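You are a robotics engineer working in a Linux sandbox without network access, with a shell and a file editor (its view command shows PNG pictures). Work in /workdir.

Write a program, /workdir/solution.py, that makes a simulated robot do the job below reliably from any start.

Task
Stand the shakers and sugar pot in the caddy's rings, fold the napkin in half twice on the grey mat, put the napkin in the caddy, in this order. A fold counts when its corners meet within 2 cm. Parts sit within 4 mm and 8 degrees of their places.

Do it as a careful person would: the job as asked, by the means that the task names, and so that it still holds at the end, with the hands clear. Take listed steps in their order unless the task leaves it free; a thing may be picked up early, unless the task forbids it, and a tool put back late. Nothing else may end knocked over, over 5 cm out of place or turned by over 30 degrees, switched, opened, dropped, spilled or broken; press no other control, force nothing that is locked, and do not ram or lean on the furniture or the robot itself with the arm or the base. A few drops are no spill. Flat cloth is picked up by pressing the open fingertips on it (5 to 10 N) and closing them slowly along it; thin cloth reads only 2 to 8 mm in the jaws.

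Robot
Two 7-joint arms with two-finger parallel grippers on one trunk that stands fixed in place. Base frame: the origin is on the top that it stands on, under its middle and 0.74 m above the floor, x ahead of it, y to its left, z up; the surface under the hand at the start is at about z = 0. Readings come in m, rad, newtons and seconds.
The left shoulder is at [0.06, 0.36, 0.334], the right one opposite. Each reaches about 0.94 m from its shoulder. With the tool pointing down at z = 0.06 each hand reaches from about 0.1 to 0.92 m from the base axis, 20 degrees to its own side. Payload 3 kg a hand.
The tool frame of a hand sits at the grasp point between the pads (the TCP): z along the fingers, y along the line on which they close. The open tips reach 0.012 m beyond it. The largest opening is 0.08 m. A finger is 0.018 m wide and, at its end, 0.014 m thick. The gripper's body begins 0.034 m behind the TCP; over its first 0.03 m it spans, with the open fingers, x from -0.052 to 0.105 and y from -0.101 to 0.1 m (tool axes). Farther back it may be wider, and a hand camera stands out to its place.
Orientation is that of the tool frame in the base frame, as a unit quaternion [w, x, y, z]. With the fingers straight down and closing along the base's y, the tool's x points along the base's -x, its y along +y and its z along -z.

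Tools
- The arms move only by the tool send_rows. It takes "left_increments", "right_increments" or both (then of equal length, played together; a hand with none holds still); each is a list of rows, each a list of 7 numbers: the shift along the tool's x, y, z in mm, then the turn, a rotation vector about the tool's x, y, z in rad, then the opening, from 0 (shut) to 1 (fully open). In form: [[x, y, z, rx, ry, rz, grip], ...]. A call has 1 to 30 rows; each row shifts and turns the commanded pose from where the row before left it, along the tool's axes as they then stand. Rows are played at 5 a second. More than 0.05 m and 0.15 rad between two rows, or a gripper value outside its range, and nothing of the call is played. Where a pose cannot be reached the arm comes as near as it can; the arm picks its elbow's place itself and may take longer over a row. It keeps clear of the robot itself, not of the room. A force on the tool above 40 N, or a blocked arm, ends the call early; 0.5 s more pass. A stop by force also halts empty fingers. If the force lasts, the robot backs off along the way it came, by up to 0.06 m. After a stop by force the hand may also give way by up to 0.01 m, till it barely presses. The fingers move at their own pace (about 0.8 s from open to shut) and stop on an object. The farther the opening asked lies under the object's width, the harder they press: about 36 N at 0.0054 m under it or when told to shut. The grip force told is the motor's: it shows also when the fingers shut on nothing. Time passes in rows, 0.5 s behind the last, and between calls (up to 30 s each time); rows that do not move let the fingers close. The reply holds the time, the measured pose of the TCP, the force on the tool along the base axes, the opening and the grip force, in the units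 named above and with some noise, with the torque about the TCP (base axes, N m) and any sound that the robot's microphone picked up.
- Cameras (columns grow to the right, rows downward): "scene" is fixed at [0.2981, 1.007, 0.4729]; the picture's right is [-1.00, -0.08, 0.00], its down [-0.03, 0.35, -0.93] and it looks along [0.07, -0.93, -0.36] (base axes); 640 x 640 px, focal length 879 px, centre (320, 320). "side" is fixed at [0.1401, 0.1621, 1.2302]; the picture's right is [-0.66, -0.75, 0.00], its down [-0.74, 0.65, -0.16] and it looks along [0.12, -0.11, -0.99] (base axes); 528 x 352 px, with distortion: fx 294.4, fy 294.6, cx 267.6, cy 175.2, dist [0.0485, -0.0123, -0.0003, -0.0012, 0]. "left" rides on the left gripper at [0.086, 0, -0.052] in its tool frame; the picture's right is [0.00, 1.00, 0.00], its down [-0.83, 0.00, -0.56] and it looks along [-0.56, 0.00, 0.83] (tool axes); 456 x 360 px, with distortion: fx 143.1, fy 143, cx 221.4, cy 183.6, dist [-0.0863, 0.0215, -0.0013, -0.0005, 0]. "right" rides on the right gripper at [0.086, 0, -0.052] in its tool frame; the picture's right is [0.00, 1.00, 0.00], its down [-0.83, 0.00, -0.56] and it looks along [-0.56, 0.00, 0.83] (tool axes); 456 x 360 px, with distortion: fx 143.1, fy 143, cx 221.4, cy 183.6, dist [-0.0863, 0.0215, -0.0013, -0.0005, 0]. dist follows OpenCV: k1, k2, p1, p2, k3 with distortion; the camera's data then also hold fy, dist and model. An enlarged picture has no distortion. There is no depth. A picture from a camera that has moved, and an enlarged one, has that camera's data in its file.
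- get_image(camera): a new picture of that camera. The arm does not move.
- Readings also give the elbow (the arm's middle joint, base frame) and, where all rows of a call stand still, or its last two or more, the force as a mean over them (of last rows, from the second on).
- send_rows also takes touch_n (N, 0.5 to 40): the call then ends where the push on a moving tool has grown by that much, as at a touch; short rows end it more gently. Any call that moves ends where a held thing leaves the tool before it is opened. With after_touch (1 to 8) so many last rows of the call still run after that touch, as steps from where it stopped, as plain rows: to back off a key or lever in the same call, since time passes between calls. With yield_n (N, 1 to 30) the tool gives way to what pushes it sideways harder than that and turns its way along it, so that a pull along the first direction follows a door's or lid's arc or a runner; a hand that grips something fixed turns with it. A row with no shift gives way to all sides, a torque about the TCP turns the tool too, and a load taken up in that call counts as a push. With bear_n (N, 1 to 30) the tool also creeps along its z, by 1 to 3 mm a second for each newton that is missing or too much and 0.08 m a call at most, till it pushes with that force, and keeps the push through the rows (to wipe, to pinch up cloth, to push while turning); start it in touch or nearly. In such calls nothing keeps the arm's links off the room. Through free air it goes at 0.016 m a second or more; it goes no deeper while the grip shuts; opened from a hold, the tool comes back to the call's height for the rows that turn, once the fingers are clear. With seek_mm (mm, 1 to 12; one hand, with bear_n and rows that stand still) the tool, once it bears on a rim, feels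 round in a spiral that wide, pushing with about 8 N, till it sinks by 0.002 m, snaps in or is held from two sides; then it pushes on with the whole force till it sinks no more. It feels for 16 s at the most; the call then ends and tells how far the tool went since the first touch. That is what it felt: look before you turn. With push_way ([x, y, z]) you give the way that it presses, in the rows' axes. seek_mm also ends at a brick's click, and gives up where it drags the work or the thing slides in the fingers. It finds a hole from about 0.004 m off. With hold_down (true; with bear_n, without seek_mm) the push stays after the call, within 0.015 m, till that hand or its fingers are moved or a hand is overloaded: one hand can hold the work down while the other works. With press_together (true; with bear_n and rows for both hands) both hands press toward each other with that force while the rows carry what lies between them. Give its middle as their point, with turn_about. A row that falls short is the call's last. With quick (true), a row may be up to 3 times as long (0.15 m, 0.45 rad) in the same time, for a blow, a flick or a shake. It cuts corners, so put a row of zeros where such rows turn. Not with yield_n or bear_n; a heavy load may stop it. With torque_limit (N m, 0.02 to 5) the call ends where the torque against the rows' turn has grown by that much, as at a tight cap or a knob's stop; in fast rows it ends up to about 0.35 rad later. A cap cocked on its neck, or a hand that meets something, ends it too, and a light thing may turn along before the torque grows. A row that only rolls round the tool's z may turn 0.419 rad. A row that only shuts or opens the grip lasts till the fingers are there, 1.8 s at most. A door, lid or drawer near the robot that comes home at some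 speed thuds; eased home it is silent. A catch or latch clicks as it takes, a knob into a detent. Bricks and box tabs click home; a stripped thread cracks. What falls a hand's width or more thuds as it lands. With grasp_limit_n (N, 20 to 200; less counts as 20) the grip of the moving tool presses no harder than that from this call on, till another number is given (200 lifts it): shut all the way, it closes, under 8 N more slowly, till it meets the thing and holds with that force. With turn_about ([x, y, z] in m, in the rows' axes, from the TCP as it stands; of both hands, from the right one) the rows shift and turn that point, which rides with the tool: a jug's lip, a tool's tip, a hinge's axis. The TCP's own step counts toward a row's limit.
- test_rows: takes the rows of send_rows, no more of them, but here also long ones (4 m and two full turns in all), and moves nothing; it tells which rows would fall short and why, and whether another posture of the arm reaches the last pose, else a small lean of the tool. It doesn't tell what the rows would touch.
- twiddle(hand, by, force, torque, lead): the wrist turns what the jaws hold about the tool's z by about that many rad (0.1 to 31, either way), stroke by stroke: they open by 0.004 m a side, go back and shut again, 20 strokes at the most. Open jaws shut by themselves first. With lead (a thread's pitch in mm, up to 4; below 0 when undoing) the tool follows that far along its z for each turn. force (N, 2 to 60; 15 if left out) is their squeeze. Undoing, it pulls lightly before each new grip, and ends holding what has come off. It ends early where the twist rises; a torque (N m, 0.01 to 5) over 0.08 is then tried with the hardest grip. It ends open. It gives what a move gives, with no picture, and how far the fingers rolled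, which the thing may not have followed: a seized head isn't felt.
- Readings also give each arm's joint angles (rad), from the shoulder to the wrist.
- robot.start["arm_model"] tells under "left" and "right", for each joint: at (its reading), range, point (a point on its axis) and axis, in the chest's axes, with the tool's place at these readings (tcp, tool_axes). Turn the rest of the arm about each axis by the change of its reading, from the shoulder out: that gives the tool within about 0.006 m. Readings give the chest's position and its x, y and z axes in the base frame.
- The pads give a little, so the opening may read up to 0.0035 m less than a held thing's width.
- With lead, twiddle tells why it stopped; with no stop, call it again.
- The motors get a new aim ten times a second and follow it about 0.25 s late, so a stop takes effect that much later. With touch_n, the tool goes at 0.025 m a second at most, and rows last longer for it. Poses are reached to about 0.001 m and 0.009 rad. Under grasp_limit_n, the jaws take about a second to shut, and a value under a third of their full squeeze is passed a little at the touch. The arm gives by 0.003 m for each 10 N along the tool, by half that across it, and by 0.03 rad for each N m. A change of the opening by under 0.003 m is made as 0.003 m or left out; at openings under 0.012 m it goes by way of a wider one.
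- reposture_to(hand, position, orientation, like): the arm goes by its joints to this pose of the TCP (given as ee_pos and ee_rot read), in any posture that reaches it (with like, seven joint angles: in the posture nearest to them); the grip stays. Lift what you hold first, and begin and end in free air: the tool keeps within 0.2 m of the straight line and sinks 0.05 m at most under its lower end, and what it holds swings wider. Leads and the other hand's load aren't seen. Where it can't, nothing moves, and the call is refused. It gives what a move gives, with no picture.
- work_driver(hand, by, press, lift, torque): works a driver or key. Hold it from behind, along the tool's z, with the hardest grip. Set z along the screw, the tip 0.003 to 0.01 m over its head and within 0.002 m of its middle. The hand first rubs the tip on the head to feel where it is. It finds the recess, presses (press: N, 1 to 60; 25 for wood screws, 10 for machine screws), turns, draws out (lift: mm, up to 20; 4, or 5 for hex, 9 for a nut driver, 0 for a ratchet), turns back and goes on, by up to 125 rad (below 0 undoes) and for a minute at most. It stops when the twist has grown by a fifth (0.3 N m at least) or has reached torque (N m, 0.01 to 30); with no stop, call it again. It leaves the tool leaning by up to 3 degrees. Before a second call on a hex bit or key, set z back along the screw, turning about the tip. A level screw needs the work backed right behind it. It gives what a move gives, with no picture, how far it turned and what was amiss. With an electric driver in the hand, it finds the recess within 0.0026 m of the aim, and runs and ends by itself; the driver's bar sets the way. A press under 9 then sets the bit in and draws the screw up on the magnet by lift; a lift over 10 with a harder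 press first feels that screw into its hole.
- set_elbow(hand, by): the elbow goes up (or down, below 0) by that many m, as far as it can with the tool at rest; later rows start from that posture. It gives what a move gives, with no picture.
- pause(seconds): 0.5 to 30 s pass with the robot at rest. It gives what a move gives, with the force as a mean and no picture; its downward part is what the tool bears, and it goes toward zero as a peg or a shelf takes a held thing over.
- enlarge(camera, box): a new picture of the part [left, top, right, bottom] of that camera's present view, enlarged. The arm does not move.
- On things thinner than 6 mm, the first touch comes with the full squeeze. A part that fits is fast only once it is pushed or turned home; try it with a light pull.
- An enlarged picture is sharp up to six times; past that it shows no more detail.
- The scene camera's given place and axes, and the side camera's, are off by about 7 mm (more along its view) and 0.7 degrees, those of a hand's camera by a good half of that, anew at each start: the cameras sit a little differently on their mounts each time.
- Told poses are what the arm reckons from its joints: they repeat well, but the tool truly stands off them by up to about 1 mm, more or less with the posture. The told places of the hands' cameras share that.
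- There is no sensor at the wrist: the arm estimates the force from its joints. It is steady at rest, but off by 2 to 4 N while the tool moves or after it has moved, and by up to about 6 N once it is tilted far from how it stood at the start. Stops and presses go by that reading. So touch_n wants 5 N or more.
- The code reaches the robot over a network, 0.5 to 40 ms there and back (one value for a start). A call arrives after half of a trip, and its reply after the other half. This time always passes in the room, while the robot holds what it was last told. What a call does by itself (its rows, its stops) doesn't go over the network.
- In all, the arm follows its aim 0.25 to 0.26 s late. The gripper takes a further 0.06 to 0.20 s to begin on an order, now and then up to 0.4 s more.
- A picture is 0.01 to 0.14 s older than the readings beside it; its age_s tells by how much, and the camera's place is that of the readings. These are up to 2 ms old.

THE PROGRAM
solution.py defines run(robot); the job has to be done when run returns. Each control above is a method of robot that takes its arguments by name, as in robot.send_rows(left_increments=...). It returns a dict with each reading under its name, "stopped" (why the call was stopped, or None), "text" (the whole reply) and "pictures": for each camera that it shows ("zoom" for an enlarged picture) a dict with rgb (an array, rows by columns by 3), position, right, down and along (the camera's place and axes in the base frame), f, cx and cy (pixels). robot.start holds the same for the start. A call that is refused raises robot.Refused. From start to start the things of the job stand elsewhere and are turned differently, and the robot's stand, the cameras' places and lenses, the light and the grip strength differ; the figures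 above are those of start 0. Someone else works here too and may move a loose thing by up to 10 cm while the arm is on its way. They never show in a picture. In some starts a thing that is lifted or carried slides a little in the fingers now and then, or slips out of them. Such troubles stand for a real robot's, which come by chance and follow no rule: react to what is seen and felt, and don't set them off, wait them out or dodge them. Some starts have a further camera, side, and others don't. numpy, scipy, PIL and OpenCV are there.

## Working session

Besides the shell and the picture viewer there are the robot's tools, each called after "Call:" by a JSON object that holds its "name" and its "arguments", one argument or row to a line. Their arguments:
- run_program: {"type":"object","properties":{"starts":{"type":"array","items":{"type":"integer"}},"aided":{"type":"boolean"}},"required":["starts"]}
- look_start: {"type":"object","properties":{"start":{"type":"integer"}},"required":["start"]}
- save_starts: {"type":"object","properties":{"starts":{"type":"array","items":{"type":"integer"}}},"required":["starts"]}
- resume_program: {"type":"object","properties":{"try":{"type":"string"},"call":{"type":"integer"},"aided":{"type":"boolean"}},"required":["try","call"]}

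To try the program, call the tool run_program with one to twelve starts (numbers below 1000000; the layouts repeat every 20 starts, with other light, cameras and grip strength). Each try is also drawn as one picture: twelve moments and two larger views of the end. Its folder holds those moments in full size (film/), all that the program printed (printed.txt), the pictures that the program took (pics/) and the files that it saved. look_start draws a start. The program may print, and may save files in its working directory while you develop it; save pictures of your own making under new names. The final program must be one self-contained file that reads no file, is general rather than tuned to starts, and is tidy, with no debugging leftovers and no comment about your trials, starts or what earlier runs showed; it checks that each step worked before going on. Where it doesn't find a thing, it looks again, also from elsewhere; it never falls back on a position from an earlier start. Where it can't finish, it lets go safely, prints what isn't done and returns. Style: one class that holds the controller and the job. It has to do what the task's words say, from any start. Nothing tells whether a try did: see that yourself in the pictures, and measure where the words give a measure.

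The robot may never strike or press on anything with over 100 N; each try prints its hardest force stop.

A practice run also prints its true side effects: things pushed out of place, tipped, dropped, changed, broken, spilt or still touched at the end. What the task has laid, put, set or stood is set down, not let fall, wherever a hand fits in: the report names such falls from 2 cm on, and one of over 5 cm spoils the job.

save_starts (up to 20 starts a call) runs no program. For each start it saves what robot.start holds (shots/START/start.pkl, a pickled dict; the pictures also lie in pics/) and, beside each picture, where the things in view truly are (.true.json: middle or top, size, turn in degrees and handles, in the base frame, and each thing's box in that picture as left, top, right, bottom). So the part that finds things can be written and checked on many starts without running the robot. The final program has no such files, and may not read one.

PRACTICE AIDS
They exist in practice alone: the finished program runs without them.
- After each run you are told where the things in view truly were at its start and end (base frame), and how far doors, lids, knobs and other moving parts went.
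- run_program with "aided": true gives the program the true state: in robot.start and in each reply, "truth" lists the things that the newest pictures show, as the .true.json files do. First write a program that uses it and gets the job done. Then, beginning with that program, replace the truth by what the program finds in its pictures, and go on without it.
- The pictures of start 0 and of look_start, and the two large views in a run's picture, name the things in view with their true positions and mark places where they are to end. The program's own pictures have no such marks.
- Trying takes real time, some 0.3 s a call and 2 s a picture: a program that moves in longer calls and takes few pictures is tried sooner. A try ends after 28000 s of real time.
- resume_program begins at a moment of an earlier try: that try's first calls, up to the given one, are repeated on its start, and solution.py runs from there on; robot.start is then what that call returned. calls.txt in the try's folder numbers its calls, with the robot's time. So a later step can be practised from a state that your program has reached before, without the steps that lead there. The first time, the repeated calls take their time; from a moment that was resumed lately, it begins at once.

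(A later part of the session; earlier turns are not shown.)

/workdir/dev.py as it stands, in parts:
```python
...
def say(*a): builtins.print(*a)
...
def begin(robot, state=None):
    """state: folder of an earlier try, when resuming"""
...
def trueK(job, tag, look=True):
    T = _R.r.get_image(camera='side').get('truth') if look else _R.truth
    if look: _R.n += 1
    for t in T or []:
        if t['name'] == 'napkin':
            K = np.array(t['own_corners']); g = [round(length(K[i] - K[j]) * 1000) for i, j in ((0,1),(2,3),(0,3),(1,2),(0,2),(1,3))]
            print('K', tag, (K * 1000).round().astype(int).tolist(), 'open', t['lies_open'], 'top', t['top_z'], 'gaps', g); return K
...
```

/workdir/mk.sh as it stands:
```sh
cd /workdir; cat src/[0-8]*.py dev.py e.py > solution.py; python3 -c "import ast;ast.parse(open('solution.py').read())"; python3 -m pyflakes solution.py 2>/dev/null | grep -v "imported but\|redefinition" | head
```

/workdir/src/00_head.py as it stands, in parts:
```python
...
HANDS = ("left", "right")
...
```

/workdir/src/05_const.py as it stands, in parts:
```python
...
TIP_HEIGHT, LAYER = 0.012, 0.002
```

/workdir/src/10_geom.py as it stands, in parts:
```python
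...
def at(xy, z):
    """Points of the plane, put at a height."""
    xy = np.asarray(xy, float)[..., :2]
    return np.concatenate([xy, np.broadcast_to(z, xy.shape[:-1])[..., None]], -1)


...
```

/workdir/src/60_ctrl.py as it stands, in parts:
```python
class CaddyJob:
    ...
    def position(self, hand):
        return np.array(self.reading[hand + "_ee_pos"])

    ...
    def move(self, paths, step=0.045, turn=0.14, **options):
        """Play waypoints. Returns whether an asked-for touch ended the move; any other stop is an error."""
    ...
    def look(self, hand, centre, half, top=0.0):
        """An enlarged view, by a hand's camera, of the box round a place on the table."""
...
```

View /workdir/v/m.png

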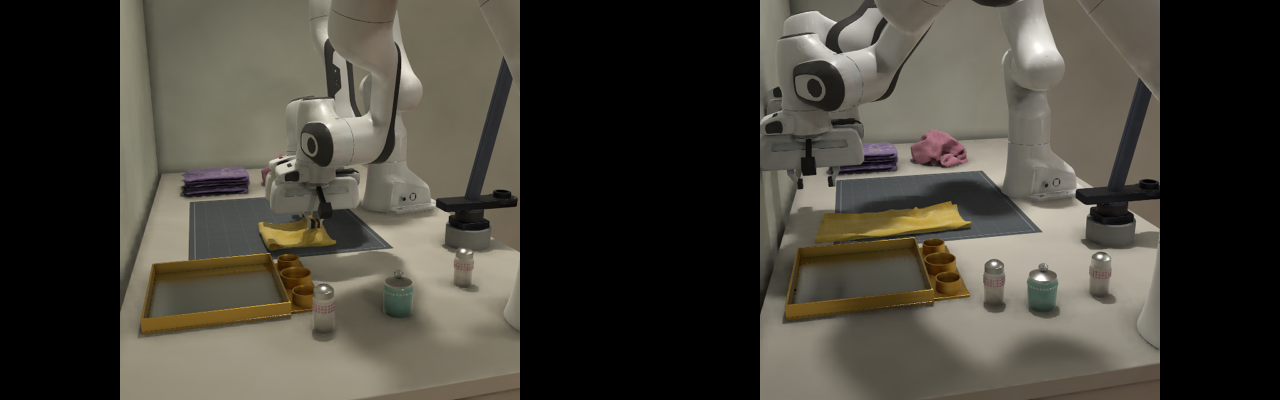

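```bash
cd /workdir && sed -n 62,66p runs/032_start1/calls.txt; cat > e.py <<'EOF'
@guarded
def run(robot):
    job=begin(robot,'/workdir/runs/032_start1'); A=np.array
    P={h:job.position(h)[:2] for h in HANDS}; u=A([0,-1.0]); say(P)
    def K(tag):
        k=trueK(job,tag); say(tag,(k*1000).round().astype(int).tolist())
    def pics():
        for h in HANDS: job.look(h,P[h]+0.015*u,0.045,0.03)
    def ahead(h,far,z,side=0): return at(P[h]+far*u+[side*(1 if h=='right' else -1),0],TIP_HEIGHT+0.004+z)
    K('laid'); pics()
    job.move({h:[(None,None,0.008),(None,None,0.024),(ahead(h,0.02,0.005),None,0.06),(None,),(None,)] for h in HANDS},0.03); K('opened'); pics()
    job.move({h:[(ahead(h,0.02+0.024*p,0.002),None,0.06-0.046*p) for p in np.arange(1,7)/6]+[(None,)] for h in HANDS},0.03); K('swept'); pics()
    job.move({h:[(ahead(h,0.044,0.012),),(ahead(h,0.044,0.03),),(ahead(h,0.0,0.03),None,0.06),(None,)] for h in HANDS},0.03); K('up'); pics()
    job.move({h:[(ahead(h,-0.02,0.03,0.01),None,0.0),(None,),(None,),(ahead(h,-0.02,0.002,0.01),),(ahead(h,0.06,0.0,0.01),),(ahead(h,0.06,0.03,0.01),),(ahead(h,0,0.03),None,0.06),(None,)] for h in HANDS},0.008); K('iron'); pics()
EOF
sh mk.sh
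```

```text
62 131.7 s send_rows
63 131.7 s get_image
64 134.1 s send_rows
65 134.1 s get_image
66 136.4 s send_rows
```

Call:
{"name": "resume_program", "arguments": {
  "try": "032_start1",
  "call": 63,
  "aided": true
}}

```text
start 1: the program ran to its end; ended at 147 s after 21 calls; force stops 0; side effects: none; picture: runs/033_start1/film.png
truly, at the start (base frame, m): shaker middle [0.232, 0.28, 0.037], turned 112.0 degrees; shaker middle [0.421, 0.312, 0.037], turned 122.0 degrees; sugar pot middle [0.34, 0.346, 0.037], turned 117.0 degrees; napkin middle [0.276, 0.108, 0.014], its own corners [[0.219, 0.187, 0.001], [0.19, 0.031, 0.001], [0.351, 0.022, 0.001], [0.353, 0.205, 0.001]], 30% lying open; grey mat top [0.4, -0.285, 0.0], turned 90.0 degrees; caddy top [0.575, 0.125, 0.005], turned 90.0 degrees; caddy middle [0.544, 0.125, 0.013], turned 90.0 degrees
truly, at the end (base frame, m): shaker middle [0.232, 0.28, 0.037], turned 112.0 degrees; shaker middle [0.421, 0.312, 0.037], turned 122.0 degrees; sugar pot middle [0.34, 0.346, 0.037], turned 117.0 degrees; napkin middle [0.462, -0.151, 0.003], its own corners [[0.296, -0.238, 0.015], [0.622, -0.221, 0.016], [0.622, -0.235, 0.001], [0.295, -0.231, 0.002]], 51% lying open; grey mat top [0.4, -0.285, 0.0], turned 90.0 degrees; caddy top [0.575, 0.125, 0.005], turned 90.0 degrees; caddy middle [0.544, 0.125, 0.013], turned 90.0 degrees
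{'left': array([ 0.317 , -0.2007]), 'right': array([ 0.6019, -0.201 ])}
laid [[298, -200, 8], [621, -201, 10], [621, -235, 1], [308, -230, 1]]
opened [[294, -210, 17], [621, -209, 18], [622, -235, 1], [299, -231, 1]]
swept [[297, -244, 9], [622, -229, 5], [622, -235, 1], [295, -231, 3]]
up [[295, -235, 17], [622, -221, 16], [622, -235, 1], [295, -231, 2]]
iron [[296, -238, 15], [622, -221, 16], [622, -235, 1], [295, -231, 2]]
```

```bash
cd /workdir && ls && cat mk.sh lg.sh && wc -l src/*.py dev.py lib.py e.py
```

```text
base.py
dev.py
e.py
kin.py
lg.sh
lib.py
mk.sh
mont.py
mounts018.pkl
nv.py
ortho.py
pics
pk.py
runs
shots
solution.py
src
start0
t.py
t_cal.py
v
cd /workdir; cat src/[0-8]*.py dev.py e.py > solution.py; python3 -c "import ast;ast.parse(open('solution.py').read())"; python3 -m pyflakes solution.py 2>/dev/null | grep -v "imported but\|redefinition" | head
# lg.sh run [from] [n]
grep -v "   pic \|changed by as much as was asked\|   cand" /workdir/runs/$1/log.txt | tail -n +${2:-1} | sed "s/Thing(kind=//g; s/place=array//g; s/np.float64//g; s/floor=//g" | cut -c1-${4:-210} | head -${3:-40}
   11 src/00_head.py
   30 src/05_const.py
   70 src/10_geom.py
  122 src/20_pics.py
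  184 src/30_things.py
   85 src/40_napkin.py
   43 src/45_hand.py
  176 src/60_ctrl.py
  250 src/70_stand.py
  214 src/80_napkin.py
   60 dev.py
   31 lib.py
   14 e.py
 1290 total
```

```bash
cd /workdir && cat src/00_head.py src/05_const.py src/10_geom.py src/20_pics.py src/45_hand.py
```

```text
"""Set the caddy: shakers and sugar pot into their rings, then the napkin, folded twice, into the tray."""
from collections import namedtuple

import cv2
import numpy as np
from scipy import ndimage
from scipy.optimize import least_squares, minimize
from scipy.spatial.transform import Rotation

HANDS = ("left", "right")
UP = np.array([0.0, 0.0, 1.0])
OTHER = {"left": "right", "right": "left"}
FULL_OPENING, CLEAR_HEIGHT, STEEP = 0.08, 0.15, 0.9
WRIST_MIDDLE, WRIST_RANGE = {"left": -0.785, "right": 0.785}, 2.7
SURVEY_POSES = (("right", (0.27, 0.24), (0.09, -0.28)), ("right", (0.27, 0.24), (0.05, -0.08)),
                ("left", (0.27, 0.24), (0.15, 0.23)), ("right", (0.3, -0.15), (0.12, -0.15)),
                ("left", (0.45, 0.2), (0.0, 0.12)), ("right", (0.4, -0.15), (0.03, 0.15)))

# The caddy's shape in its own frame: origin in the tray's middle, rings toward -x.
TRAY_HALF, TRAY_WALL, CADDY_FLOOR, CADDY_TOP = 0.1155, 0.004, 0.005, 0.026
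RING_WALL = 0.0027
RINGS = (("shaker", (-0.147, -0.0777), 0.019), ("sugar pot", (-0.147, 0.0), 0.026),
         ("shaker", (-0.147, 0.0777), 0.019))

# Outline (radius, height) of each thing, rims seen from the side, and its coloured band.
THINGS = {
    "shaker": {"radius": 0.017, "hold": 0.049, "band": (0.036, 0.046), "rims": ((0.0158, 0.0555),),
               "outline": ((0.0165, 0.0), (0.017, 0.05), (0.0158, 0.0655), (0.012, 0.07), (0.007, 0.073))},
    "sugar pot": {"radius": 0.024, "hold": 0.046, "band": (0.016, 0.034), "rims": ((0.022, 0.049), (0.022, 0.053)),
                  "outline": ((0.0235, 0.0), (0.024, 0.045), (0.022, 0.053))},
}
THING_TOP = 0.073
ANY_YAW = (None, *np.arange(24) * np.pi / 12)
Thing = namedtuple("Thing", "kind place yaw floor")
Corner = namedtuple("Corner", "point inward merit index")
NAPKIN = 0.335
Grip = namedtuple("Grip", "place inward rotation")
# An edge is pinched with one fingertip on the cloth, FLAP inside the edge and MARGIN from the corner.
FLAP, MARGIN, PINCH_OPENING = 0.03, 0.018, 0.05
# The tool's height with its fingertips on the bare mat, and what each layer of cloth adds.
TIP_HEIGHT, LAYER = 0.012, 0.002


# ---------------------------------------------------------------- geometry

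def unit(v):
    v = np.asarray(v, float)
    return v / (np.linalg.norm(v, axis=-1, keepdims=True) + 1e-12)


def length(v):
    return float(np.linalg.norm(v))


def heading(v):
    return float(np.arctan2(v[1], v[0]))


def direction(angle):
    return np.stack([np.cos(angle), np.sin(angle)], -1)


def left_of(v):
    return np.array([-v[1], v[0]])


def wrap(angle):
    return (angle + np.pi) % (2 * np.pi) - np.pi


def at(xy, z):
    """Points of the plane, put at a height."""
    xy = np.asarray(xy, float)[..., :2]
    return np.concatenate([xy, np.broadcast_to(z, xy.shape[:-1])[..., None]], -1)


def pointing_down(yaw=0.0, pitch=0.0):
    """Tool orientation; its back faces yaw (the camera the other way) and the wrist leans back by pitch."""
    return Rotation.from_euler("ZY", [yaw, pitch]) * Rotation.from_matrix(np.diag([-1.0, 1.0, -1.0]))


def leaning(rot, angle, toward):
    """The same tool orientation with the wrist leant toward a level direction."""
    return Rotation.from_rotvec(angle * at(left_of(unit(toward)), 0.0)) * rot


def in_frame(frame, local):
    """Base-frame place of points given in a level frame (x, y, angle)."""
    along = direction(frame[2])
    local = np.asarray(local, float)
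    return frame[:2] + local[..., :1] * along + local[..., 1:] * left_of(along)


def turned(v, angle):
    return in_frame(np.array([0.0, 0.0, angle]), v)


def rectangle(box):
    """Corners, anticlockwise, of (x, y, angle, length, width)."""
    along = direction(box[2])
    signs = np.array([[-1, -1], [1, -1], [1, 1], [-1, 1]]) / 2
    return np.array(box[:2]) + signs[:, :1] * box[3] * along + signs[:, 1:] * box[4] * left_of(along)


def bounding_box(points):
    """Smallest (x, y, angle, length, width) round some points, with the angle nearest to the base's x."""
    centre, size, angle = cv2.minAreaRect(np.float32(points) * 1000)
    quarters = round(angle / 90)
    size = size[::-1] if quarters % 2 else size
    return np.array([centre[0] / 1000, centre[1] / 1000, np.radians(angle - 90 * quarters),
                     size[0] / 1000, size[1] / 1000])


# ---------------------------------------------------------------- pictures

def make_view(picture, mount=np.zeros(6)):
    """A picture with its camera, corrected by the mount's error (shift, turn) in the camera's own axes."""
    axes = np.array([picture["right"], picture["down"], picture["along"]], float).T
    return {"picture": picture, "rgb": np.float32(picture["rgb"]), "f": picture["f"],
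            "centre": np.array([picture["cx"], picture["cy"]]) - 0.5,
            "eye": np.array(picture["position"]) + axes @ mount[:3],
            "axes": axes @ Rotation.from_rotvec(mount[3:]).as_matrix()}


def project(view, points):
    local = (points - view["eye"]) @ view["axes"]
    return view["f"] * local[..., :2] / np.maximum(local[..., 2:], 1e-4) + view["centre"]


def on_plane(view, pixels, z=0.0):
    rays = at((pixels - view["centre"]) / view["f"], 1.0) @ view["axes"].T
    return (view["eye"] + rays * ((z - view["eye"][2]) / rays[..., 2:]))[..., :2]


def sample(image, pixels):
    """The picture's values at any array of pixel places; NaN outside of it."""
    flat = np.float32(np.clip(pixels, -1e4, 1e4)).reshape(-1, 2)
    padded = np.concatenate([flat, np.zeros((-len(flat) % 1024, 2), np.float32)]).reshape(-1, 1024, 2)
    values = cv2.remap(image, padded, None, cv2.INTER_LINEAR, borderMode=cv2.BORDER_CONSTANT,
                       borderValue=(np.nan,) * 4)
    return values.reshape((-1,) + image.shape[2:])[:len(flat)].reshape(pixels.shape[:-1] + image.shape[2:])


def floor_grid(low, high, cell):
    return np.stack(np.meshgrid(np.arange(low[0], high[0], cell), np.arange(low[1], high[1], cell),
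                                indexing="ij"), -1)


def log_colour(view, blur):
    return np.log(cv2.GaussianBlur(view["rgb"], (0, 0), blur) + 6.0)


def largest_blob(mask):
    labels, count = ndimage.label(mask)
    if count == 0:
        return mask
    return labels == 1 + np.argmax(np.bincount(labels.ravel())[1:])


def disc(radius):
    return cv2.getStructuringElement(cv2.MORPH_ELLIPSE, (2 * radius + 1, 2 * radius + 1))


def opened(mask, radius):
    return cv2.morphologyEx(np.uint8(mask), cv2.MORPH_OPEN, disc(radius)) > 0


def closed(mask, radius):
    return cv2.morphologyEx(np.uint8(mask), cv2.MORPH_CLOSE, disc(radius)) > 0


def steps_across(view, image, points, normals, reach, least):
    """Pixels where the image rises most steeply near 3D points along their normals, and which were found."""
    offsets = np.arange(-reach, reach + 1e-6, 0.0005)
    profiles = sample(image, project(view, points[:, None] + offsets[:, None] * normals[:, None]))
    slopes = np.nan_to_num(profiles[:, 4:] - profiles[:, :-4])
    best = np.clip(np.argmax(slopes, 1), 1, slopes.shape[1] - 2)
    before, peak, after = (slopes[np.arange(len(best)), best + k] for k in (-1, 0, 1))
    shift = np.clip((after - before) / (2 * (2 * peak - before - after) + 1e-9), -1, 1)
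    found = (peak > least) & (peak >= np.maximum(before, after))
    return project(view, points + (offsets[best + 2] + 0.0005 * shift)[:, None] * normals), found


# ---------------------------------------------------------------- the mat, and the cameras' mounts

def find_mat(view):
    """The big patch that is bluer than the table, as a box; None if there is none."""
    grid = floor_grid((0.0, -0.8), (0.85, 0.3), 0.003)
    colour = sample(log_colour(view, 1.5), project(view, at(grid, 0.0)))
    blue, green = colour[..., 2] - colour[..., 0], colour[..., 1] - (colour[..., 0] + colour[..., 2]) / 2
    plain = (np.abs(blue) < 0.45) & (np.abs(green) < 0.16)
    if plain.sum() < 5000:
        return None
    level = cv2.threshold(np.uint8((blue[plain] + 0.5) * 255), 0, 255, cv2.THRESH_OTSU)[0] / 255 - 0.5
    blob = largest_blob(opened(closed(plain & (blue > level), 2), 12))
    if blob.sum() < 5000:
        return None
    box = bounding_box(grid[blob])
    return box if blob.sum() * 0.003 ** 2 > 0.7 * box[3] * box[4] else None


def fit_mounts(pictures, mat):
    """Fit the mat's box and each hand camera's mount to the mat's edges in (hand, picture) pairs."""
    def mount(x, hand):
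        return x[5:11] if hand == "left" else x[11:17]

    def sides(box):
        corners = rectangle(box)
        edges = np.roll(corners, -1, 0) - corners
        return corners, edges, unit(edges[:, ::-1] * [1, -1])

    def misses(x, seen):
        corners, _, normals = sides(x[:5])
        off = [((on_plane(make_view(picture, mount(x, hand)), pixels) - corners[side]) * normals[side]).sum(1)
               for hand, picture, pixels, side in seen]
        return np.concatenate(off + [x[5:] * np.tile([0.05] * 3 + [0.03] * 3, 2)]) * 1000

    x = np.r_[mat, np.zeros(12)]
    side = np.repeat(np.arange(4), 40)
    part = np.tile(np.linspace(0.04, 0.96, 40), 4)[:, None]
    for reach in (0.03, 0.01, 0.004):
        corners, edges, normals = sides(x[:5])
        seen = []
        for hand, picture in pictures:
            view = make_view(picture, mount(x, hand))
            grey = cv2.GaussianBlur(view["rgb"].mean(2), (0, 0), 0.8)
            pixels, found = steps_across(view, grey, at(corners[side] + part * edges[side], 0.0),
                                         at(normals[side], 0.0), reach, 8.0)
            seen.append((hand, {**picture, "rgb": 0}, pixels[found], side[found]))
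        x = least_squares(misses, x, args=(seen,), loss="soft_l1" if reach > 0.02 else "cauchy",
                          f_scale=reach * 120, x_scale=0.003, max_nfev=25).x
    share = np.sum(np.abs(misses(x, seen)[:-12]) < 1.0) / (len(side) * len(pictures))
    return x[:5], {hand: mount(x, hand) for hand in HANDS}, share


# ---------------------------------------------------------------- the hand's room

def hand_points(opening):
    """Points on the fingers, body, camera and wrist, in the tool frame."""
    def block(xs, ys, zs):
        return np.stack(np.meshgrid(xs, ys, zs), -1).reshape(-1, 3)

    across = np.linspace(-0.101, 0.101, 15)
    parts = [block((-0.009, 0.009), np.outer((-1, 1), (opening / 2, opening / 2 + thick)).ravel(), z)
             for z, thick in ((0.012, 0.014), (-0.011, 0.02), (-0.034, 0.028))]
    parts += [block((-0.02, 0.0, 0.02), across, -0.034), block((-0.032, 0.032), across, (-0.05, -0.08, -0.11)),
              block(-0.052, (-0.02, 0.02), (-0.05, -0.085)),
              block((0.05, 0.07, 0.088, 0.105), (-0.015, 0.015), (-0.047, -0.066))]
    parts += [circle(np.zeros(2), 0.05, z, 10)[0] for z in (-0.12, -0.17, -0.22, -0.27)]
    return np.concatenate(parts)


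def clearance(points, posts, fence):
    """Least distance of some points from upright posts (x, y, radius, bottom, top) and from the plane x = fence."""
    posts = np.asarray(posts, float)[:, None]
    beside = np.linalg.norm(points[:, :2] - posts[..., :2], axis=2) - posts[..., 2]
    above = np.maximum(points[:, 2] - posts[..., 4], posts[..., 3] - points[:, 2])
    return min(np.maximum(beside, above).min(), fence - points[:, 0].max())


def swept(points, poses):
    """Where points of the tool frame pass on the way through poses (position, rotation)."""
    passed = []
    for (a, first), (b, second) in zip(poses, poses[1:]):
        swing = (first.inv() * second).as_rotvec()
        for part in np.linspace(0, 1, 2 + int(length(b - a) / 0.015 + length(swing) / 0.15)):
            passed.append(a + part * (b - a) + (first * Rotation.from_rotvec(part * swing)).apply(points))
    return np.concatenate(passed)


def backed_off(position, rotation, distance=0.1):
    return position - rotation.apply(distance * UP)


def yaw_of(rotation):
    return heading(rotation.apply([-1.0, 0.0, 0.0]))
```

```bash
cd /workdir && cat src/60_ctrl.py src/40_napkin.py
```

```text
class CaddyJob:
    """The controller of the two arms and their cameras, and the steps of the job."""

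    def __init__(self, robot):
        self.robot = robot
        self.reading = start = robot.start
        self.opening = {hand: FULL_OPENING for hand in HANDS}
        self.shoulder = {hand: np.add(start["arm_model"][hand]["point"][0], start["chest position"]) for hand in HANDS}
        self.lens = {hand: (start["pictures"][hand], *self.pose(hand)) for hand in HANDS}
        self.mount = {hand: np.zeros(6) for hand in HANDS}
        self.mat = self.caddy = self.napkin = self.held = None
        self.loose = []
        self.filled = set()

    # ------------------------------------------------------------ moving

    def position(self, hand):
        return np.array(self.reading[hand + "_ee_pos"])

    def rotation(self, hand):
        return Rotation.from_quat(np.roll(self.reading[hand + "_ee_rot"], -1))

    def width(self, hand):
        return self.reading[hand + "_grip_width"]

    def bearing(self, hand, place):
        """The direction in which a place lies from the hand's shoulder."""
        return heading(place[:2] - self.shoulder[hand][:2])

    def wrist_turn(self, hand, place, yaw):
        """How far the wrist is turned from the middle of its range with the hand's back facing yaw."""
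        return wrap(yaw - self.bearing(hand, place) - WRIST_MIDDLE[hand])

    def reaches(self, hand, position, rotation):
        """A quick estimate of whether the arm can take a pose."""
        wrist = backed_off(position, rotation, 0.207) - self.shoulder[hand]
        turn = self.wrist_turn(hand, position, yaw_of(rotation))
        return length(wrist) < 0.79 and length(wrist[:2]) > 0.33 and abs(turn) < WRIST_RANGE

    def rows_for(self, paths, step, turn):
        """Rows that take hands together through waypoints (position, rotation, opening); None keeps a part."""
        now = {hand: (*self.pose(hand), self.opening[hand]) for hand in paths}
        rows = {hand: [] for hand in paths}
        for leg in zip(*paths.values()):
            goal = {hand: [old if new is None else new for old, new in zip(now[hand], (*point, None, None))]
                    for hand, point in zip(paths, leg)}
            shift = {hand: goal[hand][0] - now[hand][0] for hand in paths}
            swing = {hand: (now[hand][1].inv() * goal[hand][1]).as_rotvec() for hand in paths}
            count = int(np.ceil(max(max(length(shift[hand]) / step, length(swing[hand]) / turn, 1) for hand in paths)))
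            for hand in paths:
                for k, opening in enumerate(np.linspace(now[hand][2], goal[hand][2], count + 1)[1:]):
                    rotation = now[hand][1] * Rotation.from_rotvec(swing[hand] * k / count)
                    rows[hand].append([*rotation.inv().apply(shift[hand]) * 1000 / count, *swing[hand] / count,
                                       np.clip(opening / FULL_OPENING, 0, 1)])
            now = goal
        return {hand: np.array(rows[hand]) for hand in paths}, {hand: now[hand][0] for hand in paths}

    def move(self, paths, step=0.045, turn=0.14, **options):
        """Play waypoints. Returns whether an asked-for touch ended the move; any other stop is an error."""
        rows, ends = self.rows_for(paths, step, turn)
        for first in range(0, len(next(iter(rows.values()))), 30):
            part = {hand: rows[hand][first:first + 30] for hand in paths}
            self.reading = self.robot.send_rows(**{hand + "_increments": part[hand].tolist() for hand in paths},
                                                **options)
            self.opening.update({hand: part[hand][-1, 6] * FULL_OPENING for hand in paths})
            stopped = self.reading["stopped"]
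            if stopped and ("as was asked" in stopped or "seek_mm" in options):
                return True
            if stopped:
                raise RuntimeError(stopped)
        if "bear_n" not in options and any(length(self.position(hand) - ends[hand]) > 0.015 for hand in paths):
            raise RuntimeError("an arm fell short of its aim")
        return False

    def route(self, hand, start, end, height):
        """Poses from one to another: up to a height, across with the wrist turning inside its range, and down."""
        shoulder = self.shoulder[hand]
        first, last = (at(position, max(position[2], height)) for position, _ in (start, end))
        yaws = [self.bearing(hand, position) + WRIST_MIDDLE[hand] + self.wrist_turn(hand, position, yaw_of(rotation))
                for position, rotation in (start, end)]
        leans = [Rotation.from_euler("z", -yaw) * rotation for yaw, (_, rotation) in zip(yaws, (start, end))]
        halfway = Rotation.from_euler("z", np.mean(yaws)) * Rotation.concatenate(leans).mean()
        middle = (first + last) / 2 - shoulder
        middle[:2] *= max(1.0, min(0.42, *(length((p - shoulder)[:2]) for p in (first, last))) / length(middle[:2]))
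        return [(first, start[1]), (shoulder + middle, halfway), (last, end[1]), end]

    def pose(self, hand):
        return self.position(hand), self.rotation(hand)

    def travel(self, hand, position, rotation, opening=None, height=CLEAR_HEIGHT, step=0.045):
        up, across, *down = self.route(hand, self.pose(hand), (position, rotation), height)
        self.move({hand: [up, (*across, opening), *down]}, step)

    def lower(self, hand, height, force=6):
        """Go straight down toward a height until the tool or its load touches; whether it did."""
        return self.move({hand: [(at(self.position(hand), height),)]}, touch_n=force)

    def feasible(self, paths):
        rows, _ = self.rows_for(paths, 0.2, 0.6)
        reply = self.robot.test_rows(**{hand + "_increments": rows[hand].tolist() for hand in paths})
        return "fall short" not in reply["text"]

    def set_opening(self, openings, **options):
        self.move({hand: [(None, None, opening)] * 3 for hand, opening in openings.items()}, **options)

    def attempt(self, step, *arguments, **options):
        """Run a step; whether it went through without trouble."""
        try:
            step(*arguments, **options)
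        except (RuntimeError, self.robot.Refused) as trouble:
            print(f"Trouble: {trouble}")
            return False
        return True

    def settle_at(self, hand, position, rotation, opening):
        """Go to a pose in free air and see to it that the elbow stands upright there."""
        there = (length(self.position(hand) - position) < 0.02
                 or self.attempt(self.travel, hand, position, rotation, opening))
        if not there or np.abs(self.reading[hand + "_joint angles"])[[2, 4]].max() > 0.3:
            turn = self.wrist_turn(hand, position, yaw_of(rotation)) + WRIST_MIDDLE[hand]
            mirror = -1.0 if hand == "left" else 1.0
            self.reading = self.robot.reposture_to(
                hand=hand, position=position.tolist(), orientation=np.roll(rotation.as_quat(), 1).tolist(),
                like=[mirror * self.bearing(hand, position), 0.0, 0.0, 2.4, 0.0, 0.9, -mirror * turn])

    def park(self, hand):
        """Take a hand out of the other's way."""
        outward = 0.6 if hand == "left" else -0.6
        self.settle_at(hand, at(self.shoulder[hand][:2] + 0.38 * direction(outward), 0.3), pointing_down(outward),
                       FULL_OPENING)

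    # ------------------------------------------------------------ looking

    def look(self, hand, centre, half, top=0.0):
        """An enlarged view, by a hand's camera, of the box round a place on the table."""
        picture, position, rotation = self.lens[hand]
        points = np.array([at(centre[:2] + half * np.array([x, y]), z)
                           for x in (-1, 0, 1) for y in (-1, 0, 1) for z in (0.0, top)])
        as_at_start = position + (rotation * self.rotation(hand).inv()).apply(points - self.position(hand))
        lens = make_view(picture)
        rays = np.clip((project(lens, as_at_start) - lens["centre"]) / lens["f"], -2, 2)
        square = (rays ** 2).sum(1, keepdims=True)
        pixels = lens["centre"] + lens["f"] * rays * (1 + picture["dist"][0] * square + picture["dist"][1] * square ** 2)
        size = np.array(picture["rgb"].shape[1::-1])
        low = np.clip(pixels.min(0), 0, size - 40)
        box = np.r_[low, np.clip(pixels.max(0), low + 40, size)]
        zoom = self.robot.enlarge(camera=hand, box=box.astype(int).tolist())["pictures"]["zoom"]
        return make_view(zoom, self.mount[hand])

    def look_from_above(self, hand, centre, half, shift=(0.05, 0.0), yaw=0.0, pitch=0.3, top=0.0):
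        self.travel(hand, at(centre[:2] + np.array(shift), 0.33), pointing_down(yaw, pitch), FULL_OPENING)
        return self.look(hand, centre, half, top)

    def find_workplace(self):
        """Find the mat, and learn from its edges how the hands' cameras sit on their mounts."""
        self.park("left")
        for centre in ((0.4, -0.25), (0.4, -0.05), (0.4, -0.45), (0.35, 0.1)):
            mat = find_mat(self.look_from_above("right", np.array(centre), 0.45))
            if mat is not None:
                break
        else:
            raise RuntimeError("the mat wasn't found")
        pictures = []
        for hand, shift, yaw, pitch in (("right", (0.1, -0.11), 0.0, 0.45), ("right", (0.1, 0.13), 0.0, 0.35),
                                        ("right", (0.05, 0.08), np.pi / 2, 0.45), ("left", (0.02, 0.23), 0.0, 0.3),
                                        ("left", (0.02, 0.13), -np.pi / 2, 0.3)):
            if hand == "left":
                self.park("right")
            view = self.look_from_above(hand, mat, mat[3:] / 2 + 0.05, shift, yaw, pitch)
            pictures.append((hand, view["picture"]))
        self.mat, self.mount, share = fit_mounts(pictures, mat)
        if share < 0.4:
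            raise RuntimeError("the mat's edges weren't seen clearly")
        self.park("left")


# ---------------------------------------------------------------- the napkin

def cloth_mask(view):
    """The pixels that have the napkin's yellow."""
    tint = tints(view, 0.7)
    return (tint[..., 1] > 0.42) & (tint[..., 0] < 0.1 + 0.2 * tint[..., 1])


def hide_caddy(view, mask, caddy):
    """A mask without the pixels that the caddy covers."""
    mask = np.uint8(mask)
    for box in ((*caddy, *[2 * TRAY_HALF + 0.006] * 2), (*in_frame(caddy, (-0.145, 0.0)), caddy[2], 0.072, 0.212)):
        corners = np.concatenate([at(rectangle(box), z) for z in (0.0, CADDY_TOP)])
        cv2.fillConvexPoly(mask, cv2.convexHull(np.int32(project(view, corners).round().clip(-5000, 5000))), 0)
    return mask > 0


def outline_of(view, mask, z):
    """The rim of the largest patch of a mask, laid on a level plane: anticlockwise, a point to the millimetre."""
    patch = largest_blob(opened(closed(mask, 1), 1))
    if patch.sum() < 300:
        return None
    fine = cv2.resize(cv2.GaussianBlur(np.float32(patch), (0, 0), 0.7), None, fx=2, fy=2) > 0.5
    rim = max(cv2.findContours(np.uint8(fine), cv2.RETR_EXTERNAL, cv2.CHAIN_APPROX_NONE)[0], key=len)[:, 0]
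    rim = on_plane(view, ndimage.gaussian_filter1d(rim / 2 - 0.25, 1.5, axis=0, mode="wrap"), z)
    rim = rim if cv2.contourArea(np.float32(rim), True) > 0 else rim[::-1]
    along = np.r_[0.0, np.cumsum(np.linalg.norm(np.diff(rim, axis=0), axis=1))]
    return np.stack([np.interp(np.arange(0, along[-1], 0.001), along, axis) for axis in rim.T], 1)


def area_of(outline):
    return cv2.contourArea(np.float32(outline))


def corners_of(outline):
    """The outline's points, in their order, each with its inward direction and how like a cloth's corner it is."""
    def bend(span):
        ahead, behind = np.roll(outline, -span, 0) - outline, outline - np.roll(outline, span, 0)
        return wrap(np.arctan2(*ahead.T[::-1]) - np.arctan2(*behind.T[::-1]))

    def leg(index, way):
        points = outline[(index + way * np.arange(4, 26)) % len(outline)]
        return points.mean(0), unit(points[-6:].mean(0) - points[:6].mean(0))

    sharpness = bend(10) + bend(24)
    hull = cv2.convexHull(np.float32(outline))
    corners = []
    for index in np.flatnonzero((sharpness == ndimage.maximum_filter1d(sharpness, 50, mode="wrap")) & (sharpness > 1.3)):
        (a, ahead), (b, behind) = leg(index, 1), leg(index, -1)
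        angle = np.arccos(np.clip(ahead @ behind, -1, 1))
        inward, point = unit(ahead + behind), outline[index]
        blunt = 0.01
        if 0.6 < angle < 2.4:
            meet = a + np.linalg.solve(np.array([ahead, -behind]).T, b - a)[0] * ahead
            blunt = length(meet - point)
            point = meet if blunt < 0.004 else point
        sunk = max(0.0, cv2.pointPolygonTest(hull, tuple(point), True))
        flaws = np.array([(angle - np.pi / 2) / 0.6, (bend(45)[index] - np.pi / 2) / 0.9, blunt / 0.006, sunk / 0.02])
        corners.append(Corner(point, inward, np.exp(-flaws @ flaws), index))
    return corners


def quadrangle(outline):
    """The four best corners of an outline: near right, far right, far left, near left. None if it has fewer."""
    points = np.array([corner.point for corner in sorted(corners_of(outline), key=lambda corner: -corner.merit)[:4]])
    if len(points) < 4:
        return None
    return points[np.argsort([heading(point - points.mean(0)) for point in points])]


def sides_of(points):
    return np.linalg.norm(np.roll(points, -1, 0) - points, axis=1)


def edge_grips(ends, side, pitches, flap=FLAP):
    """Grips for both hands at the ends of an edge, flap to its left (side 1) or right (-1).

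    On a short edge the hands stand back to back.
    """
    along = unit(ends[1] - ends[0])
    inward, backs = side * left_of(along), (1, 1 if length(ends[1] - ends[0]) > 0.25 else -1)
    return {hand: Grip(end + way * MARGIN * along + flap * inward, inward, pointing_down(heading(back * along), pitch))
            for hand, end, way, back, pitch in zip(HANDS, ends, (1, -1), backs, pitches)}
```

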